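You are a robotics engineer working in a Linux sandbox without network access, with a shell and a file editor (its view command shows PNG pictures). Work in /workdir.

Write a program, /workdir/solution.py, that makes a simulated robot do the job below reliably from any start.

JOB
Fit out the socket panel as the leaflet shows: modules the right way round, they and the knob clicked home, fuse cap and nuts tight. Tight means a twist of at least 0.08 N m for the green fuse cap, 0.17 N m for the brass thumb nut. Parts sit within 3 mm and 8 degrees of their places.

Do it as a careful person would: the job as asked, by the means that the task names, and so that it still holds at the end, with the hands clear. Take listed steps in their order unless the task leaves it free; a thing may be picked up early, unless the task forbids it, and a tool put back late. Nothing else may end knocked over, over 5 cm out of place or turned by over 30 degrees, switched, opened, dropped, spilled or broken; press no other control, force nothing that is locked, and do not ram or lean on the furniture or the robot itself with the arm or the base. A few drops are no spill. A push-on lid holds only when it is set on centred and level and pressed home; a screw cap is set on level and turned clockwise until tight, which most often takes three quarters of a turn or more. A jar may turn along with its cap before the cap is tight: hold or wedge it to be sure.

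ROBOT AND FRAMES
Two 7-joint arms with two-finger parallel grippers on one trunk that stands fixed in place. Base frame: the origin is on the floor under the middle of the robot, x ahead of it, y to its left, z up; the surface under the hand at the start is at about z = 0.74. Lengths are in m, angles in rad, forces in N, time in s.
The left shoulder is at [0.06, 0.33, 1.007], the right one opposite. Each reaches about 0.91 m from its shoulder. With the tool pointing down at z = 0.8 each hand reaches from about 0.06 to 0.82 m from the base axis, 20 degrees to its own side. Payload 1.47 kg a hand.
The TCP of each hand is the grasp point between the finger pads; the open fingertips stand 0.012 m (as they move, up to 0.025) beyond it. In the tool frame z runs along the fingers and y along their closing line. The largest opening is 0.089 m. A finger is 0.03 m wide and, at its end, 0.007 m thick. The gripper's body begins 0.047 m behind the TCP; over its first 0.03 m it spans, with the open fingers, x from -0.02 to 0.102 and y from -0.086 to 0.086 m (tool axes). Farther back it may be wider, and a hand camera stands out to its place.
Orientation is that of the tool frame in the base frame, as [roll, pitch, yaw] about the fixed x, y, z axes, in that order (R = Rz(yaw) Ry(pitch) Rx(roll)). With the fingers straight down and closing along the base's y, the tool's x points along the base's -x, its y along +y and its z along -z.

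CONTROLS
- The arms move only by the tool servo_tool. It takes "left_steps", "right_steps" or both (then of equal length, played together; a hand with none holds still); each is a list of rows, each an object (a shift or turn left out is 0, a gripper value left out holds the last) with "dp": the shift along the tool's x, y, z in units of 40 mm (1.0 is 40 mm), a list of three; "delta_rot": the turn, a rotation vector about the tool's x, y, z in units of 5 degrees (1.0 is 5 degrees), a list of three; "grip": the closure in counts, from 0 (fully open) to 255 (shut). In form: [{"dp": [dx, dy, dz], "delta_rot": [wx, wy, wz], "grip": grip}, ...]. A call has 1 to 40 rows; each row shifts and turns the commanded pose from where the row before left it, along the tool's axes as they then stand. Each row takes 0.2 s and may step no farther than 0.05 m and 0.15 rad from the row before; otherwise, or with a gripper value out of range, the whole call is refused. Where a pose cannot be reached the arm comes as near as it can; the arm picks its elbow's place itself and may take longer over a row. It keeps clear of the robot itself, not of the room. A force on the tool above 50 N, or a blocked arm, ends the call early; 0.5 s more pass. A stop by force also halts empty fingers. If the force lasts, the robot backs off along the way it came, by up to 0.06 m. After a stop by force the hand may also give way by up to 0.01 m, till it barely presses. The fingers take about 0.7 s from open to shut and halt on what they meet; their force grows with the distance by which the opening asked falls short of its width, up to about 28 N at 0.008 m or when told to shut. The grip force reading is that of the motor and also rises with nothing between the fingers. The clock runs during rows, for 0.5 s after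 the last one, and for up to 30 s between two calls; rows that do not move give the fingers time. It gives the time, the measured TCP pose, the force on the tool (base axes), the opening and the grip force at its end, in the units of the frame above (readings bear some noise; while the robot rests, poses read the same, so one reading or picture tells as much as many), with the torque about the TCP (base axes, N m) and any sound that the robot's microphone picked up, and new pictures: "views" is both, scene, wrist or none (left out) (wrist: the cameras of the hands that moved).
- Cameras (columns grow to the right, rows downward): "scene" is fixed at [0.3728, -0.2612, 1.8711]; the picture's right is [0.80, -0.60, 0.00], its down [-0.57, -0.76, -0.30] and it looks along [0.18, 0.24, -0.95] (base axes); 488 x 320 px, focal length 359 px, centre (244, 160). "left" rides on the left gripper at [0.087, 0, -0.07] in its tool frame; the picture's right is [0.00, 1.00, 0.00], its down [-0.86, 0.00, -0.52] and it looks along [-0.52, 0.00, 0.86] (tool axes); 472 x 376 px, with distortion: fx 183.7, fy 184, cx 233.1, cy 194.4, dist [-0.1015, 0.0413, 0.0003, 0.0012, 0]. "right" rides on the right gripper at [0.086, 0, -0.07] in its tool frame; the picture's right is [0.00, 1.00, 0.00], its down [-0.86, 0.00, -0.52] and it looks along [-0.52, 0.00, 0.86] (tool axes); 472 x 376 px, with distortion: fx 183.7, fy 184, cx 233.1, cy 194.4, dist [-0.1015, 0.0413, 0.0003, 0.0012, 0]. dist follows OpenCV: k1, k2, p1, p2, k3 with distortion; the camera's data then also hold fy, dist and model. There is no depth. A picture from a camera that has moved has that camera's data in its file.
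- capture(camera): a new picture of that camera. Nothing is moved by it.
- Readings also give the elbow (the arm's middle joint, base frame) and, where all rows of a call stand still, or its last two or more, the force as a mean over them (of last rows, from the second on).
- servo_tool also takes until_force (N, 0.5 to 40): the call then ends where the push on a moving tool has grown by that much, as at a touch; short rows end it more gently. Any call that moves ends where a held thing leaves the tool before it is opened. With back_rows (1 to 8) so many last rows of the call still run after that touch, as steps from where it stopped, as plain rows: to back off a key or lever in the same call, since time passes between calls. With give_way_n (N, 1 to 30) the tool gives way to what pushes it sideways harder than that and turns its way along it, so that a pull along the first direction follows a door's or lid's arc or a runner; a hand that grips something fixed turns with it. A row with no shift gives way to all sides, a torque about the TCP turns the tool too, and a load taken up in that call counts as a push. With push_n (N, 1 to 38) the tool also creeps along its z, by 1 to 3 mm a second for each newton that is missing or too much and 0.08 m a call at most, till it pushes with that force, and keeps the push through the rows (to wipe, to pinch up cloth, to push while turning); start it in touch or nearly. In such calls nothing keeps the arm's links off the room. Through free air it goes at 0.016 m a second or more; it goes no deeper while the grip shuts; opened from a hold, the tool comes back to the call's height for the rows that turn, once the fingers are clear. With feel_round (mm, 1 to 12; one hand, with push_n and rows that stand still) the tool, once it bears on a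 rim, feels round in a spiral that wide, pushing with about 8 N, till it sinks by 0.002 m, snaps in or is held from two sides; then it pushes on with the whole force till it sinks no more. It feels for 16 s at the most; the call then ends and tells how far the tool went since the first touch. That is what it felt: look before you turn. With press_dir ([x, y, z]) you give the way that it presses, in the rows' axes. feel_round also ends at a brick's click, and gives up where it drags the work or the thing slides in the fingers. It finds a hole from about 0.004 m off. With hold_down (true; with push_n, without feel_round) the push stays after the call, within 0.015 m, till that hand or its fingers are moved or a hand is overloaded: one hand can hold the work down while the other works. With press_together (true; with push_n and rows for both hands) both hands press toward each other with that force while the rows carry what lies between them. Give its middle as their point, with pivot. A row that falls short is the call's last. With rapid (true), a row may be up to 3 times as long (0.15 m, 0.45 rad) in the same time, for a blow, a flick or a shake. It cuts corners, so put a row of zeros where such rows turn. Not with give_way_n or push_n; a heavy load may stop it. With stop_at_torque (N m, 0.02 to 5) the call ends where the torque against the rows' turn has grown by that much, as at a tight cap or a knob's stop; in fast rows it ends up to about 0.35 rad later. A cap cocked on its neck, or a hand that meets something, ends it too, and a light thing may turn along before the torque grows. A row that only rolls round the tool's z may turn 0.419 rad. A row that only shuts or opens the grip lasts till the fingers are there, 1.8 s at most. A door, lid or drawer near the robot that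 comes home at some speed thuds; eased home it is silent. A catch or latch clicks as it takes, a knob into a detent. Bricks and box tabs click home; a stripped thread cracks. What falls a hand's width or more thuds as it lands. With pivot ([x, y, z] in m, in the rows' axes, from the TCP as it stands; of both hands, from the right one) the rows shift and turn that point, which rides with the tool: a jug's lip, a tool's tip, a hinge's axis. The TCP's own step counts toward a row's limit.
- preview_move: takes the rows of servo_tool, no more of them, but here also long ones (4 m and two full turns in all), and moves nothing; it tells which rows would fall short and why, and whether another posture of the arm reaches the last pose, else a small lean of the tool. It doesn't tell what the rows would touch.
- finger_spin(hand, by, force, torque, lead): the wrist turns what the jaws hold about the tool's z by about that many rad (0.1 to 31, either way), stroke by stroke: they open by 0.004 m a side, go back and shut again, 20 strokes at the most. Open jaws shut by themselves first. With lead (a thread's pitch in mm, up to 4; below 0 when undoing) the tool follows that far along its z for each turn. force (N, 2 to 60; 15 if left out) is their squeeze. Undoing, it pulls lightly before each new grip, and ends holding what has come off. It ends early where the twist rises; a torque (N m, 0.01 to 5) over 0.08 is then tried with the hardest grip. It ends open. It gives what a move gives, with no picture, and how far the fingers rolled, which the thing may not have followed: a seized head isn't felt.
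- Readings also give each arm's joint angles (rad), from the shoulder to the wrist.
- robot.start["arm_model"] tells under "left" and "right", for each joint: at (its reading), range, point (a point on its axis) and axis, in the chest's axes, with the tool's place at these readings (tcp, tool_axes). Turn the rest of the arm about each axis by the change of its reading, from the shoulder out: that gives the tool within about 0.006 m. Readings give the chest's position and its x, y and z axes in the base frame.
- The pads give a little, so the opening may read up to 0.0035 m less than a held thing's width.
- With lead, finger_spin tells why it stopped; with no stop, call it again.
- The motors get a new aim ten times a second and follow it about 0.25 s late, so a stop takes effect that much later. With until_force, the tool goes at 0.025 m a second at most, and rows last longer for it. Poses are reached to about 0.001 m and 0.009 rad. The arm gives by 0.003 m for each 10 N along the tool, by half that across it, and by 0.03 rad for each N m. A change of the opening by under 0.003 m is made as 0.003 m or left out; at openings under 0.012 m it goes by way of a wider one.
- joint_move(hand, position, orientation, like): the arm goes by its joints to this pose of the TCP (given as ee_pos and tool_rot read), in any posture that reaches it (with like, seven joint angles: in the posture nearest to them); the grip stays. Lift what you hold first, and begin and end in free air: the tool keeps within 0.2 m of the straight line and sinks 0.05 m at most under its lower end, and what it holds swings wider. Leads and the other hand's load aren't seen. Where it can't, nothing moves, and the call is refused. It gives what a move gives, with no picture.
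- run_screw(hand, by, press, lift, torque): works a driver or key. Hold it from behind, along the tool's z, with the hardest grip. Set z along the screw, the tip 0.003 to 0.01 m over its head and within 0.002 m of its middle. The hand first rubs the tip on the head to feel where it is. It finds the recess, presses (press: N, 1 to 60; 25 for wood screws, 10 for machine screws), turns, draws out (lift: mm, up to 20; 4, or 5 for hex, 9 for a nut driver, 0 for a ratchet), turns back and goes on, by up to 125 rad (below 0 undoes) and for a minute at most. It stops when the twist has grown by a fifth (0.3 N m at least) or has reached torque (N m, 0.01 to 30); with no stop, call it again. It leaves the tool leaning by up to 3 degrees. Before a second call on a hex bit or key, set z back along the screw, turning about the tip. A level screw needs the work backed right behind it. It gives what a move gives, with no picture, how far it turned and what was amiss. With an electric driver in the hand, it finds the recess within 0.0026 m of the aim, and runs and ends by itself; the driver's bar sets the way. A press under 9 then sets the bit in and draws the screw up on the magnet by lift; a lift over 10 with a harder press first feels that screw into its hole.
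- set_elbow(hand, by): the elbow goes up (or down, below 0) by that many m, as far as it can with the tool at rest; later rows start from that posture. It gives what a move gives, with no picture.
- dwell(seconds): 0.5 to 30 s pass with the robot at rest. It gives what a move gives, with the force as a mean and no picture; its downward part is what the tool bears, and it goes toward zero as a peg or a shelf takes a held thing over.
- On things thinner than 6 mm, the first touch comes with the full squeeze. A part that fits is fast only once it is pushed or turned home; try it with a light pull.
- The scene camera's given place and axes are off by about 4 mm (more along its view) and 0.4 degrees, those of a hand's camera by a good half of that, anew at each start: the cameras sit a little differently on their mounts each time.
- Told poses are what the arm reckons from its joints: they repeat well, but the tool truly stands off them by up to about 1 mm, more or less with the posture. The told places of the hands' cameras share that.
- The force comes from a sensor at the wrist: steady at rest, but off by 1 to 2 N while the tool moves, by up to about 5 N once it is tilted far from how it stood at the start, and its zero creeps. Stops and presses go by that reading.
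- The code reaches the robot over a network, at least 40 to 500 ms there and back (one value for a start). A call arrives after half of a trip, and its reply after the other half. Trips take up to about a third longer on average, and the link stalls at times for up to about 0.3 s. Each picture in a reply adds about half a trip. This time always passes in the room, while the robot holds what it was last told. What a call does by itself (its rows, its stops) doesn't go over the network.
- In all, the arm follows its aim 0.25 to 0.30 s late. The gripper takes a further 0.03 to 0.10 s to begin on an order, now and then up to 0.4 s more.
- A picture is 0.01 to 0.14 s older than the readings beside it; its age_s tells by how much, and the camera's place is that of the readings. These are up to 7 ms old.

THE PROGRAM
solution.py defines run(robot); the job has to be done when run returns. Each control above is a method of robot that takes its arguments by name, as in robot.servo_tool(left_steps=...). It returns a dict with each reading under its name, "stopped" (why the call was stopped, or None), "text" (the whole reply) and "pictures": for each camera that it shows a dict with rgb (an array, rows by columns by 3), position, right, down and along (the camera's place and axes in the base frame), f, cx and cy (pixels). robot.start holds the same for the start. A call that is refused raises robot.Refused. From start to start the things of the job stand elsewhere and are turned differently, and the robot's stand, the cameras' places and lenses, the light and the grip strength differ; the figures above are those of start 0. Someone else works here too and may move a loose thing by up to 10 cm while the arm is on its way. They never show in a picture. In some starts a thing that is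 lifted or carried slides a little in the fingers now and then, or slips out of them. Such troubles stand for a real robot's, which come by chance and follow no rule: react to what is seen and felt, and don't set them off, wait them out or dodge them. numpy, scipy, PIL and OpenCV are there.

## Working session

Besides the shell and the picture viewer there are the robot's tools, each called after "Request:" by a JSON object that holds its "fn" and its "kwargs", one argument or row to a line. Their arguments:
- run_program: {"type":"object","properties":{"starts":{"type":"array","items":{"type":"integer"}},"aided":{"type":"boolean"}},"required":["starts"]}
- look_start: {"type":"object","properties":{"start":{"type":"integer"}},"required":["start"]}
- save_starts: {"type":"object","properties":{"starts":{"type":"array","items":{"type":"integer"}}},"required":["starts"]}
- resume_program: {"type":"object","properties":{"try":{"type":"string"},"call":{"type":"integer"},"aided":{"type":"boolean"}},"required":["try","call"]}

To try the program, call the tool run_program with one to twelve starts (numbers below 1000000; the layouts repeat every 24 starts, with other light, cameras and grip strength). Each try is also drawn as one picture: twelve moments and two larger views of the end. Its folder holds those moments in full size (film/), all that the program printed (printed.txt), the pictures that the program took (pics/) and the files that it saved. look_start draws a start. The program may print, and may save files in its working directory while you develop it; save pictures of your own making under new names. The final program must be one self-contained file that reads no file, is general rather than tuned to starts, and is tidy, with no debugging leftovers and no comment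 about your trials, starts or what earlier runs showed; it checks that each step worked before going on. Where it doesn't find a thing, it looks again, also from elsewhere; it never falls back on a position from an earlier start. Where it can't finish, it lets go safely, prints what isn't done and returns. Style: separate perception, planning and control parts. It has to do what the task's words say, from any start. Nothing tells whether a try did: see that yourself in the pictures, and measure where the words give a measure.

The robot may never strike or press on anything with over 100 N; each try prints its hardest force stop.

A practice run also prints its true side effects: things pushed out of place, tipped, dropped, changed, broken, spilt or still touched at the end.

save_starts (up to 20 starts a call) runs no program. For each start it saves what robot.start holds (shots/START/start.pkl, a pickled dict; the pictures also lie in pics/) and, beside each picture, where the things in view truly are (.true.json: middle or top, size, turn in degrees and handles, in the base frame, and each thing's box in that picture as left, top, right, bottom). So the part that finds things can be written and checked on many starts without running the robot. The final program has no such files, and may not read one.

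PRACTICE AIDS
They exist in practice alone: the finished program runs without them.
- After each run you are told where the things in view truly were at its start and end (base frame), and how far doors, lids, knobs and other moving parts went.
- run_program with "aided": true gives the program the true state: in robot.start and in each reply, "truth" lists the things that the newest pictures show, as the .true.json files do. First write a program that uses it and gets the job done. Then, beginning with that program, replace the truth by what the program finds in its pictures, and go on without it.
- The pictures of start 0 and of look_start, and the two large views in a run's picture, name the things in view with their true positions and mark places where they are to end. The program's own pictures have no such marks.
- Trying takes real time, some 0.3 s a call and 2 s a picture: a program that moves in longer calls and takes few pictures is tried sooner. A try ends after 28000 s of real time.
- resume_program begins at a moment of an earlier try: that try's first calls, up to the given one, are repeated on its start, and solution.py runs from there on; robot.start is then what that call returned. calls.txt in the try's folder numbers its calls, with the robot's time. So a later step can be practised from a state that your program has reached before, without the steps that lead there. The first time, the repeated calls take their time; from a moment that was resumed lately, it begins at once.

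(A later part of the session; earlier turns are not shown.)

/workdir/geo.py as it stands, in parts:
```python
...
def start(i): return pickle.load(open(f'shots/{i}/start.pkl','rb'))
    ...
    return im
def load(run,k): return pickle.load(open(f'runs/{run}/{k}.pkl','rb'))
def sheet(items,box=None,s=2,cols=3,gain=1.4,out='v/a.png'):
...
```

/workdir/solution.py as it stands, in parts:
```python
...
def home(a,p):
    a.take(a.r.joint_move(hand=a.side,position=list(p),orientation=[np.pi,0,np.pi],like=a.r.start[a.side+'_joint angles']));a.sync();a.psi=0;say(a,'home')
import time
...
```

View /workdir/v/a.png

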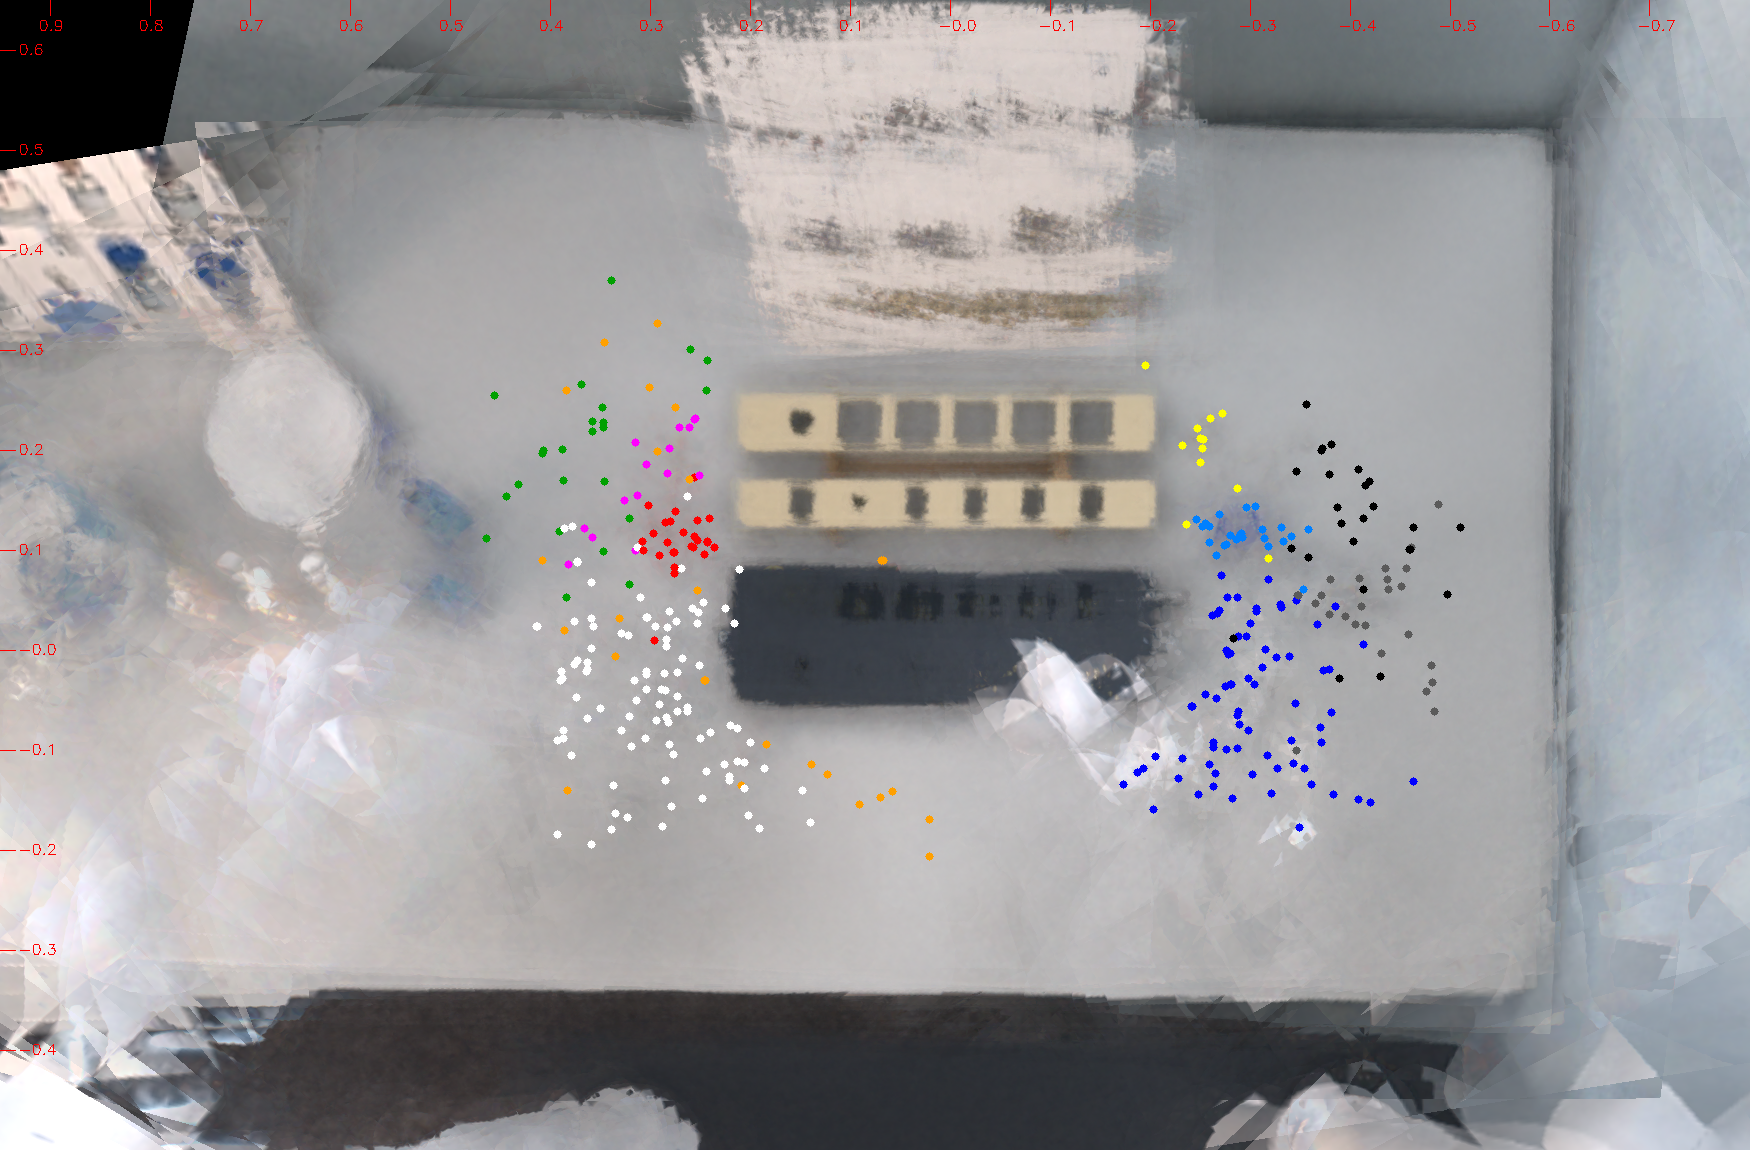

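```bash
cd /workdir; mkdir -p src
cat > src/10_head.py <<'E'
"""Fits out the socket panel as its leaflet shows.

The file has five parts: the shapes of the things, perception, planning, control, and the job itself.
Lengths are in metres. A thing's own frame has its origin in the middle of its foot and z up; on the
panel, x points to the row of wide bays and y to the end with the fuse holder. The mark of a module
lies on its own +x side, so a fitted module has the axes of the panel.
"""
from dataclasses import dataclass, field

import cv2
import numpy as np
from scipy import ndimage
from scipy.optimize import least_squares
from scipy.spatial import ConvexHull
from scipy.spatial.transform import Rotation

MM = 0.001
DEG = np.pi / 180
EX, EY, EZ = np.eye(3)
TABLE_Z = 0.74


# ======================================================================================================
# Geometry and shapes
# ======================================================================================================

def unit(v):
    v = np.asarray(v, float)
    return v / np.maximum(np.linalg.norm(v, axis=-1, keepdims=True), 1e-12)


def wrap(angle):
    return (angle + np.pi) % (2 * np.pi) - np.pi


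def turn(vector):
    """The rotation matrix of a rotation vector."""
    return cv2.Rodrigues(np.asarray(vector, float))[0]


def turn_vector(matrix):
    return Rotation.from_matrix(matrix).as_rotvec()


def turn_onto(a, b):
    """The smallest rotation that takes direction a onto direction b."""
    axis = np.cross(a, b)
    return turn(unit(axis) * np.arctan2(np.linalg.norm(axis), a @ b))


def angle_between(a, b):
    return float(np.arccos(np.clip(unit(a) @ unit(b), -1, 1)))


def heading(v):
    return float(np.arctan2(v[1], v[0]))


class Pose:
    """A rigid transform: rotation matrix R and position p."""

    def __init__(self, R=None, p=(0, 0, 0)):
        self.R = np.eye(3) if R is None else np.asarray(R, float)
        self.p = np.asarray(p, float)

    def __call__(self, points):
        return np.asarray(points, float) @ self.R.T + self.p

    def __mul__(self, other):
        return Pose(self.R @ other.R, self(other.p))

    def inverse(self):
        return Pose(self.R.T, -self.R.T @ self.p)

    def shifted(self, by):
        return Pose(self.R, self.p + by)

    def turned(self, R, about):
        return Pose(R @ self.R, about + R @ (self.p - about))


class Solid:
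    """A convex body, given by its corners."""

    def __init__(self, corners):
        self.corners = np.asarray(corners, float)
        self.hull = ConvexHull(self.corners)
        self.planes = np.unique(self.hull.equations.round(7), axis=0)

    def creases(self):
        """Yields the ends of each edge and the normals of the two faces that meet in it."""
        hull = self.hull
        for face, neighbours in enumerate(hull.neighbors):
            for k, other in enumerate(neighbours):
                normals = hull.equations[[face, other], :3]
                if other > face and normals[0] @ normals[1] < 0.9999:
                    yield self.corners[np.delete(hull.simplices[face], k)], normals

    def hides(self, points, eye):
        """Which of the points the body hides from the eye."""
        depth = points @ self.planes[:, :3].T + self.planes[:, 3] + 0.3 * MM
        rate = (eye - points) @ self.planes[:, :3].T
        cross = -depth / np.where(np.abs(rate) < 1e-9, 1e-9, rate)
        enters = np.where(rate < 0, cross, 0).max(axis=1)
        leaves = np.where(rate >= 0, cross, 1).min(axis=1)
        return np.maximum(enters, 0) < np.minimum(leaves, 1)


def rectangle(size_x, size_y, z, x=0.0, y=0.0):
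    """The corners of a level rectangle, anticlockwise; sizes are given in mm, as in all shapes."""
    signs = [(1, 1), (-1, 1), (-1, -1), (1, -1)]
    return np.array([(x + a * size_x / 2, y + b * size_y / 2, z) for a, b in signs]) * MM


def circle(diameter, z, x=0.0, y=0.0, count=24):
    a = np.arange(count) * 2 * np.pi / count
    return np.stack([x + diameter / 2 * np.cos(a), y + diameter / 2 * np.sin(a), np.full(count, z)], axis=1) * MM


def block(size_x, size_y, low, high, x=0.0, y=0.0):
    return Solid(np.vstack([rectangle(size_x, size_y, z, x, y) for z in (low, high)]))


def cylinder(diameter, low, high, x=0.0, y=0.0):
    return Solid(np.vstack([circle(diameter, z, x, y) for z in (low, high)]))


class Shape:
    """Convex solids, with outlines drawn on their upper faces, as the points along their edges.

    An outline is a loop of corners and a shade: -1 where its inside is darker than what surrounds it,
    +1 where it is lighter, 0 where either may be.
    """

    def __init__(self, solids, outlines=(), spacing=2.5 * MM):
        self.solids = list(solids)
        self.corners = np.vstack([solid.corners for solid in self.solids])
        self.low, self.high = self.corners.min(axis=0), self.corners.max(axis=0)
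        self.centre = (self.low + self.high) / 2
        rows = []
        for solid in self.solids:
            for ends, normals in solid.creases():
                rows += self._sample(ends, normals, 0, spacing)
        for loop, shade in outlines:
            for ends in zip(loop, np.roll(loop, -1, axis=0)):
                rows += self._sample(ends, (EZ, EZ), shade, spacing)
        self.points, self.along, self.face_a, self.face_b, self.shade = (np.array(c) for c in zip(*rows))
        bend = (self.face_a * self.face_b).sum(axis=1)
        self.rounded = (bend > 0.9) & (bend < 0.99999)

    @staticmethod
    def _sample(ends, normals, shade, spacing):
        a, b = ends
        count = max(1, round(np.linalg.norm(b - a) / spacing))
        return [(a + (b - a) * (k + 0.5) / count, unit(b - a), *normals, shade) for k in range(count)]

    def seen_from(self, eye):
        """The indices of the edge points that show from the eye, which is given in the shape's frame."""
        sight = unit(eye - self.points)
        a, b = (sight * self.face_a).sum(axis=1), (sight * self.face_b).sum(axis=1)
        index = np.flatnonzero(np.where(self.rounded, a * b < 0, np.maximum(a, b) > 0.12))
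        if len(self.solids) > 1:
            for solid in self.solids:
                index = index[~solid.hides(self.points[index], eye)]
        return index

E
cat > src/15_things.py <<'E'

PANEL_HEIGHT = 30
WIDE_ROW, NARROW_ROW = 36, -31
COLUMNS = [142.5 - 57 * k for k in range(6)]
STUDS = [(x, y) for y in (-190, 190) for x in (NARROW_ROW, WIDE_ROW)]
BAYS = ([rectangle(43, 43, PANEL_HEIGHT, WIDE_ROW, y) for y in COLUMNS[1:]]
        + [rectangle(33, 23, PANEL_HEIGHT, NARROW_ROW, y) for y in COLUMNS[:1] + COLUMNS[2:]]
        + [circle(19, PANEL_HEIGHT, NARROW_ROW, COLUMNS[1])])
PANEL = Shape([block(140, 420, 0, PANEL_HEIGHT), cylinder(18, PANEL_HEIGHT, 48, WIDE_ROW, COLUMNS[0])],
              [(loop, -1) for loop in BAYS], spacing=4 * MM)
E
cat > src/20_view.py <<'E'

# ======================================================================================================
# Perception
# ======================================================================================================

def sample(image, pixels):
    """The image's values at the pixels, interpolated; zero outside of it."""
    flat = np.ascontiguousarray(pixels, np.float32).reshape(-1, 2)
    count = len(flat)
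    padded = np.zeros((count // 1024 + 1, 1024, 2), np.float32)
    padded.reshape(-1, 2)[:count] = flat
    values = cv2.remap(image, padded, None, cv2.INTER_LINEAR).reshape(-1, *image.shape[2:])
    return values[:count].reshape(pixels.shape[:-1] + image.shape[2:])


class View:
    """A picture with its camera. The mount is the camera's error of place and axes, in its own frame."""

    def __init__(self, picture, mount=None, tool=None, opening=None):
        u, _, vt = np.linalg.svd(np.column_stack([picture[k] for k in ("right", "down", "along")]))
        self.told = Pose(u @ vt, picture["position"])
        self.focal = np.array([picture["f"], picture.get("fy", picture["f"])], float)
        self.middle = np.array([picture["cx"], picture["cy"]], float) - 0.5
        self.dist = np.asarray(picture.get("dist", np.zeros(5)), float)
        self.image = np.asarray(picture["rgb"], np.float32)
        self.tool, self.opening = tool, opening
        self.set_mount(np.zeros(6) if mount is None else mount)
        smooth = cv2.GaussianBlur(self.image, (0, 0), 0.6)
        self.slope_u = cv2.Scharr(smooth, -1, 1, 0) / 32
        self.slope_v = cv2.Scharr(smooth, -1, 0, 1) / 32
        self.noise = float(np.percentile(np.sqrt((self.slope_u ** 2 + self.slope_v ** 2).mean(axis=2)), 40))
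        self._ridges = None

    def set_mount(self, mount):
        self.pose = self.told * Pose(turn(mount[3:]), mount[:3])
        self.eye = self.pose.p

    def project(self, points):
        local = (np.asarray(points, float) - self.eye) @ self.pose.R
        depth = np.maximum(local[..., 2], 1e-3)
        x, y = np.clip(local[..., 0] / depth, -3, 3), np.clip(local[..., 1] / depth, -3, 3)
        k1, k2, p1, p2, k3 = self.dist
        r2 = x * x + y * y
        radial = 1 + r2 * (k1 + r2 * (k2 + r2 * k3))
        bent = np.stack([x * radial + 2 * p1 * x * y + p2 * (r2 + 2 * x * x),
                         y * radial + 2 * p2 * x * y + p1 * (r2 + 2 * y * y)], axis=-1)
        return self.middle + self.focal * bent

    def inside(self, pixels, border=3):
        height, width = self.image.shape[:2]
        u, v = pixels[..., 0], pixels[..., 1]
        return (u > border) & (v > border) & (u < width - 1 - border) & (v < height - 1 - border)

    def shows(self, points, pixels):
        """Which of the points are in the picture and not behind the camera's own hand."""
        shown = self.inside(pixels)
        if self.tool is not None:
            shown &= pixels[..., 1] < 325
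            to_tool = self.tool.inverse()
            for solid in finger_solids(self.opening):
                shown &= ~solid.hides(to_tool(points), to_tool(self.eye))
        return shown

    def ridges(self):
        """The structure tensor of the picture, scaled to about 1 on the crest of every clear edge."""
        if self._ridges is None:
            u, v = self.slope_u, self.slope_v
            tensor = np.dstack([(u * u).mean(axis=2), (u * v).mean(axis=2), (v * v).mean(axis=2)])
            peak = cv2.dilate(tensor[..., 0] + tensor[..., 2], np.ones((3, 3), np.uint8))
            self._ridges = tensor / (peak + (2.2 * self.noise) ** 2)[..., None]
        return self._ridges

    def edge_strength(self, pixels, normals):
        tensor = sample(self.ridges(), pixels)
        a, b = normals[..., 0], normals[..., 1]
        return tensor[..., 0] * a * a + 2 * tensor[..., 1] * a * b + tensor[..., 2] * b * b

    def nearest_edges(self, pixels, normals, shade, reach):
        """For each pixel, how far along its normal the best fitting edge lies, and how clear that is."""
        steps = np.arange(-np.ceil(2 * reach) - 1, np.ceil(2 * reach) + 2) / 2
        line = pixels[:, None] + steps[:, None] * normals[:, None]
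        slope = (sample(self.slope_u, line) * normals[:, None, :1]
                 + sample(self.slope_v, line) * normals[:, None, 1:])
        size = np.sqrt((slope ** 2).mean(axis=2))
        size[slope.mean(axis=2) * shade[:, None] < 0] = 0
        before, here, after = size[:, :-2], size[:, 1:-1], size[:, 2:]
        clear = here ** 2 / (here ** 2 + (3 * self.noise) ** 2) * ((here >= before) & (here > after))
        merit = clear * (here / (here.max(axis=1, keepdims=True) + 1e-6)) ** 0.3
        merit *= np.exp(-0.5 * (steps[1:-1] / reach) ** 2)
        pick = np.arange(len(pixels)), merit.argmax(axis=1)
        curve = np.minimum(before[pick] - 2 * here[pick] + after[pick], -1e-6)
        offset = steps[1:-1][pick[1]] + np.clip(0.25 * (before[pick] - after[pick]) / curve, -0.25, 0.25)
        return offset, clear[pick]


def edges_in_view(shape, pose, view, hidden_by=()):
    """The shape's edge points that the view shows: their places, pixels, normals in the picture and shades."""
    index = shape.seen_from(pose.inverse()(view.eye))
    points = pose(shape.points[index])
    pixels = view.project(points)
    shown = view.shows(points, pixels)
    for other, other_pose in hidden_by:
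        back = other_pose.inverse()
        for solid in other.solids:
            shown &= ~solid.hides(back(points), back(view.eye))
    index, points, pixels = index[shown], points[shown], pixels[shown]
    along = unit(view.project(points + 0.2 * MM * shape.along[index] @ pose.R.T) - pixels)
    return points, pixels, np.stack([along[:, 1], -along[:, 0]], axis=1), shape.shade[index]


def fit_pose(shape, pose, views, spread, reaches=(3, 2, 1.5, 1.2), hidden_by=(), axes=np.eye(3)):
    """Moves the pose until the shape's edges lie on those of the views.

    spread is how far the pose may be off, in three shifts and three turns along the given axes.
    """
    moved = np.zeros(6)
    for reach in reaches:
        centre = pose(shape.centre)
        matrix, vector = np.diag(1 / np.square(spread)), -moved / np.square(spread)
        for view in views:
            points, pixels, normals, shade = edges_in_view(shape, pose, view, hidden_by)
            if len(points) == 0:
                continue
            offset, clear = view.nearest_edges(pixels, normals, shade, reach)
            rate = np.stack([((view.project(points + 0.1 * MM * axis) - pixels) * normals).sum(axis=1)
                             for axis in axes.T], axis=1) / (0.1 * MM)
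            rate = np.hstack([rate, np.cross((points - centre) @ axes, rate)])
            weight = clear / (1 + (offset / (0.5 * reach)) ** 2) ** 2
            matrix = matrix + rate.T @ (rate * weight[:, None])
            vector = vector + rate.T @ (weight * offset)
        step = np.linalg.solve(matrix, vector)
        moved += step
        pose = pose.turned(turn(axes @ step[3:]), centre).shifted(axes @ step[:3])
    return pose


def edge_match(shape, pose, views, hidden_by=()):
    """The share, from 0 to 1, of the shape's edges that the views bear out."""
    strengths = [view.edge_strength(*edges_in_view(shape, pose, view, hidden_by)[1:3]) for view in views]
    strengths = np.concatenate(strengths)
    return float(strengths.sum() / (len(strengths) + 3))

E
cat > src/17_hand.py <<'E'

FULL_OPENING = 0.0887


def fingertip(opening):
    """How far the fingertips stand beyond the TCP at this opening."""
    return float(np.interp(opening / MM, [0, 10, 30, 40, 51, 61, 75, 89],
                           [24.5, 25.4, 25.3, 24.3, 23.0, 21.4, 17.4, 12.4])) * MM


def finger_solids(opening, _known={}):
    """The fingers and their links in the tool's frame."""
    key = round(opening / MM * 2)
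    if key not in _known:
        gap, tip = key / 4, fingertip(opening) / MM
        _known[key] = []
        for side in (-1, 1):
            link = [rectangle(32, 20, tip - 42, 0, side * (gap + 10)), rectangle(40, 50, -47, 0, side * 40)]
            _known[key] += [block(30, 7, tip - 18, tip, 0, side * (gap + 3.5)),
                            block(30, 14, tip - 42, tip - 18, 0, side * (gap + 7)), Solid(np.vstack(link))]
    return _known[key]

E
cat > build.sh <<'E'
#!/bin/sh
cd /workdir; cat src/*.py > sol.py; cp sol.py solution.py
[ "$1" = dev ] && cat dev.py >> solution.py
exit 0
E
chmod +x build.sh; cat src/*.py > sol.py
cat > dbg.py <<'E'
from sol import *
import pickle
def load(run,k): return pickle.load(open(f'runs/{run}/{k}.pkl','rb'))
def mkview(x,mount=None):
    return View(x['pic'],mount,Pose(x['R'],x['p']) if 'p' in x else None,x.get('w'))
def draw(view,items,s=3,box=None,gain=1.4,flip=False):
    im=cv2.convertScaleAbs(cv2.resize(view.image[...,::-1],None,fx=s,fy=s,interpolation=cv2.INTER_CUBIC),alpha=gain)
    for it in items:
        if len(it)==2: px=edges_in_view(it[0],it[1],view)[1]
        else: px=view.project(it[1](it[0].points))
        for u,v in (px+.5)*s: cv2.circle(im,(int(u),int(v)),1 if s>2.5 else 0,(0,0,255),-1)
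    if box is not None:
        im=cv2.copyMakeBorder(im,600,600,600,600,0);b=(np.array(box)*s).astype(int)+600;w=int((box[2]-box[0])*s+.01);h=int((box[3]-box[1])*s+.01);im=im[b[1]:b[1]+h,b[0]:b[0]+w]
    return np.ascontiguousarray(im[::-1,::-1] if flip else im)
def around(view,p,r): 
    u,v=np.round(view.project(p)).astype(int);return (u-r,v-r,u+r,v+r)
def tile(ims,cols,out='v/a.png'):
    ims=list(ims)
    while len(ims)%cols: ims.append(ims[0]*0)
    cv2.imwrite(out,np.vstack([np.hstack(ims[j:j+cols]) for j in range(0,len(ims),cols)]))
def label(im,t): cv2.putText(im,t,(3,14),0,.5,(0,0,0),3);cv2.putText(im,t,(3,14),0,.5,(0,255,255),1);return im
E
python3 - <<'E'
from dbg import *
ims=[]
for g in (0,140,225):
    c=load('005_start1',f'G{g}');v=View(c);w=.0887*(1-g/255)
    tool=Pose(np.diag([-1,1,-1.]),v.eye+[.086,0,-.07])
    ims.append(draw(v,[(Shape(finger_solids(w),spacing=.0015),tool)],s=2.6,box=(10,170,460,376),gain=2.5))
tile(ims,1)
E
```

```text
(no output)
```

View /workdir/v/a.png

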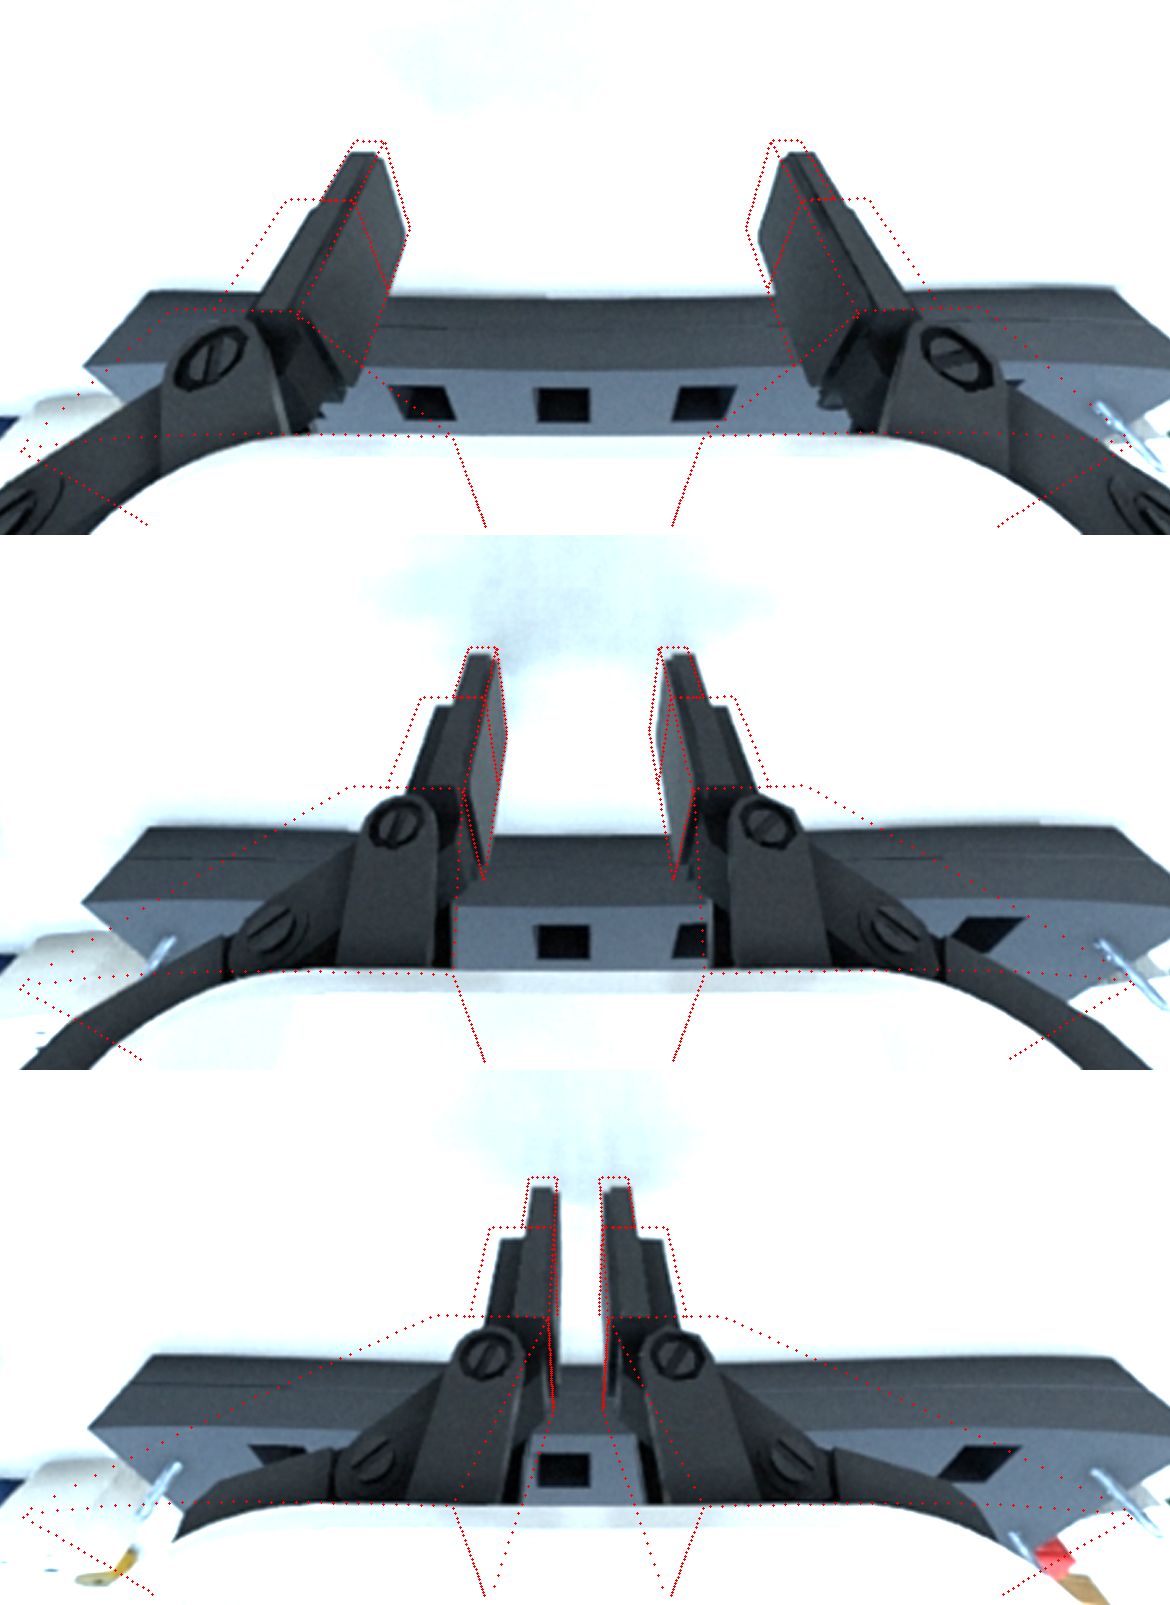

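```bash
cd /workdir; cat > fitpanel.py <<'E'
from dbg import *
names='rw rn pitch bx by sx sy cd Lx Ly hd hh'.split()
d0=np.array([36,-31,57,43,43,33,23,19,140,420,18,48.])
def mk(d):
    rw,rn,pitch,bx,by,sx,sy,cd,Lx,Ly,hd,hh=d
    col=[pitch*(2.5-k) for k in range(6)]
    bays=[rectangle(bx,by,30,rw,y) for y in col[1:]]+[rectangle(sx,sy,30,rn,y) for y in col[:1]+col[2:]]+[circle(cd,30,rn,col[1])]
    loops=[(b,-1) for b in bays]+[(rectangle(Lx,Ly,30),0),(circle(hd,hh,rw,col[0]),1)]
    P=[];A=[];S=[]
    for l,s in loops:
        n=1 if len(l)>4 else (8 if s else 30)
        for a,b in zip(l,np.roll(l,-1,0)):
            for k in range(n): P.append(a+(b-a)*((k+1)/(n+1)));A.append(unit(b-a));S.append(s)
    return np.array(P),np.array(A),np.array(S)
for s in (0,1,5):
  D=load(f'008_start{s}','data')
  for cam in ('left','right'):
    V=[mkview(x) for x in D['data'] if x['tag']=='calib' and x['cam']==cam]
    x=np.r_[D['C'],D['yaw'],np.zeros(6),d0]
    for reach in (6,4,3,2,1.5,1.5):
        M=[];pose=Pose(turn(EZ*x[2]),[x[0],x[1],.74]);P,A,S=mk(x[9:])
        for v in V:
            v.set_mount(x[3:9]);W=pose(P);px=v.project(W);ok=v.shows(W,px)&(np.linalg.norm(W-v.eye,axis=1)<.3)
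            al=unit(v.project(W+2e-4*A@pose.R.T)-px);n=np.stack([al[:,1],-al[:,0]],1)
            off,cl=v.nearest_edges(px[ok],n[ok],S[ok],reach);M.append((v,ok,px[ok]+n[ok]*off[:,None],n[ok],cl))
        def res(x):
            pose=Pose(turn(EZ*x[2]),[x[0],x[1],.74]);P=pose(mk(x[9:])[0]);r=[]
            for v,ok,q,n,cl in M: v.set_mount(x[3:9]);r.append(((v.project(P[ok])-q)*n).sum(1)*cl)
            return np.concatenate(r+[x[3:6]/.003*.3,x[6:9]/.005*.3,(x[9:]-d0)*(.01 if reach<5 else 3)])
        o=least_squares(res,x,loss='cauchy',f_scale=reach/4,x_scale=np.r_[[1e-3]*9,np.ones(12)],max_nfev=8);x=o.x
    print(s,cam,np.round((x[:2]-D['C'])*1e3,2),round((x[2]-D['yaw'])/DEG,2),np.round(x[3:6]*1e3,1),np.round(x[6:9]/DEG,2),np.round(x[9:],2),round(np.median(abs(o.fun)),3))
E
python3 fitpanel.py
```

```text
0 left [-1.29 -0.28] 0.34 [ 1.2 -1.  -0. ] [-0.31 -0.1  -0.08] [ 35.44 -28.64  56.89  44.11  46.81  33.88  24.67  16.92 140.39 421.87
  27.16  42.48] 0.02
0 right [2.83 0.37] -0.05 [1.8 5.  0.1] [-0.06  0.   -0.02] [ 33.34 -32.52  56.82  42.06  41.28  31.47  28.01  21.01 140.53 417.34
  18.    48.  ] 0.018
1 left [2.03 2.78] -0.04 [ 0.  -1.   8.8] [-0.23  0.01  0.07] [ 32.73 -31.9   55.    41.25  41.3   31.51  21.8   17.72 133.03 404.78
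  17.81  47.57] 0.094
1 right [1.77 1.46] 0.1 [ 1.  -0.7  0.5] [-0.05 -0.07  0.01] [ 34.19 -33.02  57.26  42.9   42.98  32.87  22.77  18.87 138.85 421.52
  18.    48.  ] 0.102
5 left [-2.16  4.73] -3.15 [ 0.7 -0.5  1. ] [-0.33  0.13  0.09] [ 30.74 -35.94  56.74  42.7   42.61  32.72  22.5   18.49 131.34 417.05
  18.18  47.96] 0.098
5 right [18.1  -1.34] -13.2 [13.8 -1.2  9.4] [-0.02 -5.2   8.92] [ 33.38 -36.85  54.14  53.54  40.23  30.65  21.11  17.04 130.13 398.83
  18.    48.  ] 0.133
```

```bash
cd /workdir; python3 - <<'E'
from dbg import *
ims=[]
for s,cam in ((0,'left'),(5,'right')):
  D=load(f'008_start{s}','data');pose=Pose(turn(EZ*D['yaw']),[*D['C'],.74])
  for x in D['data']:
    if x['tag']=='calib' and x['cam']==cam:
        v=mkview(x);ims.append(draw(v,[(PANEL,pose)],s=1.3));print(x['pic']['age_s'],v.noise)
tile(ims,3)
E
```

```text
0.032 0.7650435566902161
0.027 0.7370944619178772
0.032 0.7574436068534851
0.041 0.6415627598762512
0.035 0.6632196307182312
0.049 0.6674571633338928
```

View /workdir/v/a.png

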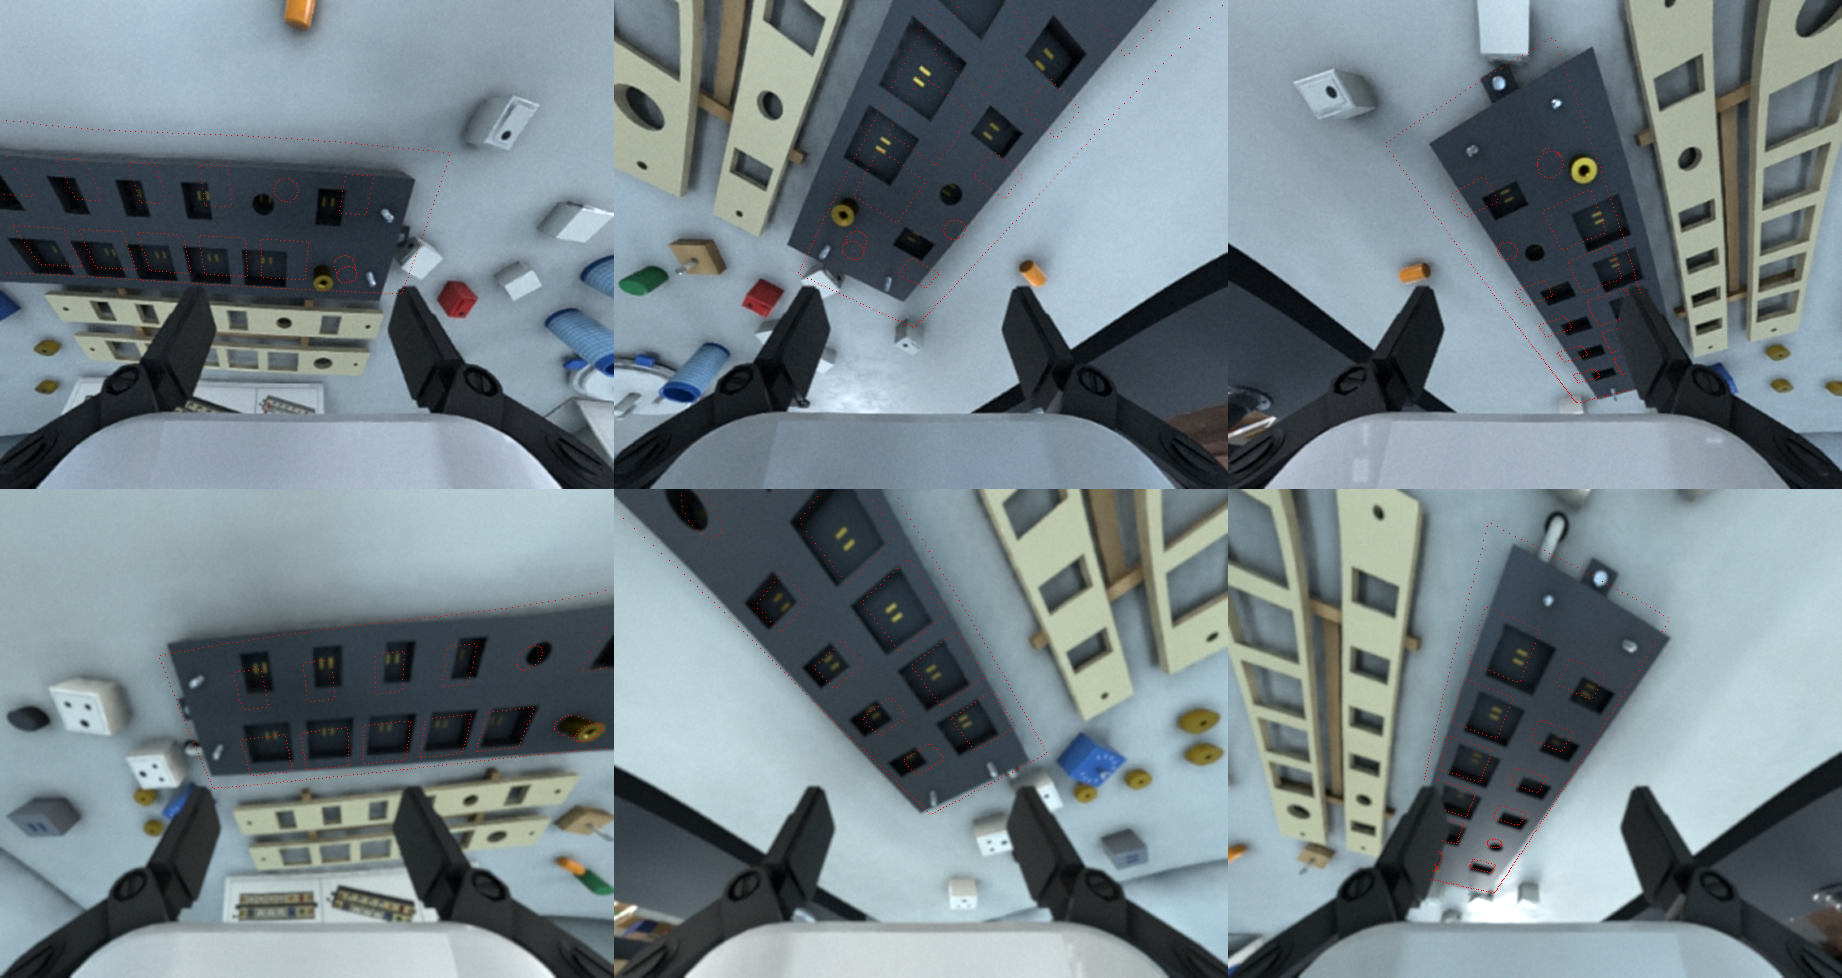

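```bash
cd /workdir; cat > src/25_panel.py <<'E'

class Grid:
    """A level grid over the bench."""

    def __init__(self, cell, low=(0.2, -0.75), high=(1.1, 0.85)):
        self.cell, self.low = cell, np.array(low)
        x, y = np.meshgrid(*(np.arange(a, b, cell) for a, b in zip(low, high)), indexing="ij")
        self.xy = np.dstack([x, y])
        self.shape = x.shape

    def at_height(self, z):
        return np.dstack([self.xy, np.full(self.shape, z)])

    def index(self, points):
        cells = np.rint((points[..., :2] - self.low) / self.cell).astype(int)
        return np.clip(cells[..., 0], 0, self.shape[0] - 1), np.clip(cells[..., 1], 0, self.shape[1] - 1)

    def outline(self, points):
        """The convex outline of the points, in the form that OpenCV draws with shift=4."""
        cells = (points[:, 1::-1] - self.low[::-1]) / self.cell
        return cv2.convexHull(np.rint(cells * 16).astype(np.int32))


def level_pose(x, y, z, yaw):
    return Pose(turn(yaw * EZ), (x, y, z))


def find_slab(views, likeness, size, z):
    """The level pose of the long rectangle at height z whose inside stands out most by likeness(colours)."""
    grid = Grid(3 * MM)
    total, count = np.zeros(grid.shape, np.float32), np.full(grid.shape, 0.3, np.float32)
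    for view in views:
        pixels = view.project(grid.at_height(z))
        seen = sample(view.open_area(), pixels) > 0.99
        total += seen * (likeness(sample(view.colours(), pixels)) - 0.5)
        count += seen
    best = -np.inf, None
    offsets = np.dstack(np.mgrid[-90:91, -90:91]) * grid.cell
    for yaw in np.arange(-30, 30.1, 1.0) * DEG:
        beyond = (np.abs(offsets @ turn(yaw * EZ)[:2, :2]) - np.array(size) / 2).max(axis=2)
        kernel = (beyond < 0) - 1.0 * ((beyond >= 0) & (beyond < 12 * MM))
        response = cv2.filter2D((total / count).astype(np.float32), -1, kernel.astype(np.float32))
        at = np.unravel_index(response.argmax(), grid.shape)
        if response[at] > best[0]:
            best = response[at], level_pose(*grid.xy[at], 0, yaw)
    return best[1]


def level_spread(shift, yaw, height=1e-5):
    return np.array([shift, shift, height, 1e-5, 1e-5, yaw])


def find_panel(views):
    """The panel's pose from views of the whole bench, or None."""
    rough = find_slab(views, lambda c: (c.mean(axis=2) < 0.58) * 1.0, PANEL.high[:2] * 2, TABLE_Z + 25 * MM)
    pose = rough.shifted(TABLE_Z * EZ)
    pose = fit_pose(PANEL, pose, views, level_spread(10 * MM, 3 * DEG), (4, 3, 3, 2, 2))
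    return pose if edge_match(PANEL, pose, views) > 0.25 else None


def calibrate(views, panel):
    """Finds the error of a hand camera's mount from views of the panel with the hand turned several ways."""
    state = np.r_[np.zeros(6), panel.p[:2], heading(panel.R[:, 0])]

    def apply(x):
        for view in views:
            view.set_mount(x[:6])
        return level_pose(x[6], x[7], TABLE_Z, x[8])

    def misfit(x):
        pose = apply(x)
        rows = [((view.project(pose(points)) - found) * normals).sum(axis=1) * weight
                for view, points, found, normals, weight in matches]
        return np.concatenate(rows + [x[:3] / (4 * MM), x[3:6] / (0.5 * DEG)])

    for reach in (7, 5, 3, 2, 1.5, 1.5):
        pose, matches = apply(state), []
        for view in views:
            points, pixels, normals, shade = edges_in_view(PANEL, pose, view)
            offset, clear = view.nearest_edges(pixels, normals, shade, reach)
            weight = clear * np.where(shade == 0, 0.4, 1)
            matches.append((view, pose.inverse()(points), pixels + normals * offset[:, None], normals, weight))
        state = least_squares(misfit, state, loss="cauchy", f_scale=reach / 4, x_scale=MM, max_nfev=10).x
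    return state[:6], apply(state)

E
python3 - <<'E'
import re
s=open('src/20_view.py').read()
s=s.replace('''        self._ridges = None

''','''        self._ridges = self._colours = self._open = None

''',1)
s=s.replace('''    def ridges(self):''','''    def open_area(self):
        """An image that is 1 where the camera's own hand does not cover the picture."""
        if self._open is None:
            self._open = np.ones(self.image.shape[:2], np.float32)
            if self.tool is not None:
                self._open[HAND_ROW:] = 0
                for solid in finger_solids(self.opening):
                    outline = cv2.convexHull(np.rint(self.project(self.tool(solid.corners))).astype(np.int32))
                    cv2.fillConvexPoly(self._open, outline, 0)
                self._open = cv2.erode(self._open, np.ones((13, 13), np.uint8))
        return self._open

    def colours(self):
        """The picture in units of the bench top's colour."""
        if self._colours is None:
            pixels = self.project(Grid(15 * MM, (0.3, -0.45), (0.85, 0.5)).at_height(TABLE_Z))
            values = sample(self.image, pixels)[sample(self.open_area(), pixels) > 0.99]
            if len(values) < 20:
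                values = self.image[::8, ::8].reshape(-1, 3)
            low, high = np.percentile(values.mean(axis=1), [55, 90])
            bench = np.median(values[(values.mean(axis=1) >= low) & (values.mean(axis=1) <= high)], axis=0)
            self._colours = self.image / np.maximum(bench, 1)
        return self._colours

    def ridges(self):''',1)
s=s.replace('pixels[..., 1] < 325','pixels[..., 1] < HAND_ROW')
s=s.replace('def sample(image','HAND_ROW = 328  # below this row a hand camera sees only the gripper\'s body\n\n\ndef sample(image',1)
open('src/20_view.py','w').write(s)
s=open('dbg.py').read()
s+='''
def startviews(i):
    s=pickle.load(open(f'shots/{i}/start.pkl','rb'));V=[View(s['pictures']['scene'])]
    for k in ('left','right'): V.append(View(s['pictures'][k],None,Pose(Rotation.from_euler('xyz',s[k+'_tool_rot']).as_matrix(),s[k+'_ee_pos']),s[k+'_gripper_width']))
    return V
'''
open('dbg.py','w').write(s)
s=open('fitpanel.py').read()
s=s.replace("  for cam in","  pp=find_panel(startviews(s));D['C']=pp.p[:2];D['yaw']=heading(pp.R[:,0])\n  for cam in")
open('fitpanel.py','w').write(s)
E
cat src/*.py > sol.py; python3 fitpanel.py; python3 - <<'E'
from dbg import *
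import time
t=time.time()
for i in range(28):
    V=startviews(i);p=find_panel(V)
    print(i,p and (p.p[:2].round(3).tolist(),round(heading(p.R[:,0])/DEG,1),round(edge_match(PANEL,p,V),2)),end='; ')
print(time.time()-t)
E
```

```text
0 left [-18.82  86.14] 1.72 [-1.000e-01 -1.790e+01  1.549e+02] [-0.35 -0.11 -0.68] [  8.49  -9.88  14.24  14.06  10.63   8.12   5.56   4.55  34.53 104.8
   4.51  34.95] 0.062
0 right [ 1.46 -4.31] 0.76 [ 2.1  1.4 -1.7] [-0.16 -0.14 -0.1 ] [ 39.94 -41.57  57.11  41.35  42.75  32.6   22.57  18.63 142.78 420.71
  18.    48.  ] 0.084
1 left [2.64 2.85] -0.18 [ 0.  -1.   8.8] [-0.23  0.01  0.06] [ 32.73 -31.91  55.01  41.25  41.3   31.51  21.81  17.72 133.04 404.83
  17.81  47.57] 0.097
1 right [2.05 1.61] -0.03 [ 1.  -0.7  0.4] [-0.05 -0.07  0.01] [ 34.54 -32.72  57.3   42.94  43.    32.89  22.79  18.88 139.58 421.8
  18.    48.  ] 0.101
5 left [ 2.39 -1.12] -0.25 [ 0.8 -0.5  0.5] [-0.33  0.13  0.09] [ 33.6  -33.23  56.87  42.8   42.7   32.8   22.54  18.52 137.23 417.96
  18.23  47.92] 0.099
5 right [19.85 -2.76] -10.03 [13.6 -0.7  3.1] [-0.04 -5.    8.7 ] [ 33.26 -32.3   55.86  41.46  41.54  31.64  21.76  17.73 135.59 411.47
  18.    48.  ] 0.15
0 ([0.568, -0.025], -0.8, 0.33); 1 ([0.559, -0.03], 0.1, 0.48); 2 ([0.565, -0.079], -1.5, 0.34); 3 ([0.565, 0.122], 0.3, 0.34); 4 ([0.568, -0.083], 1.1, 0.31); 5 ([0.56, 0.02], 0.1, 0.5); 6 ([0.561, 0.021], -0.1, 0.46); 7 ([0.562, 0.023], -0.7, 0.41); 8 ([0.558, 0.072], -0.3, 0.47); 9 ([0.559, -0.032], -0.1, 0.39); 10 ([0.56, 0.019], -0.0, 0.48); 11 ([0.565, 0.024], -0.1, 0.37); 12 ([0.559, 0.017], -0.2, 0.49); 13 ([0.567, 0.022], -0.4, 0.39); 14 ([0.568, 0.023], 0.1, 0.47); 15 ([0.557, 0.018], -0.0, 0.35); 16 ([0.561, -0.073], -0.8, 0.28); 17 ([0.557, 0.021], -0.1, 0.49); 18 ([0.558, 0.021], -0.1, 0.52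); 19 ([0.557, 0.02], -1.4, 0.44); 20 ([0.559, 0.071], -0.3, 0.46); 21 ([0.559, 0.023], 0.3, 0.34); 22 ([0.564, 0.069], 0.3, 0.41); 23 ([0.568, -0.081], -0.3, 0.41); 24 ([0.559, -0.026], -0.4, 0.34); 25 ([0.561, -0.03], 0.1, 0.5); 26 ([0.562, -0.078], 0.1, 0.47); 27 ([0.56, 0.115], 0.2, 0.47); 22.17449975013733
```

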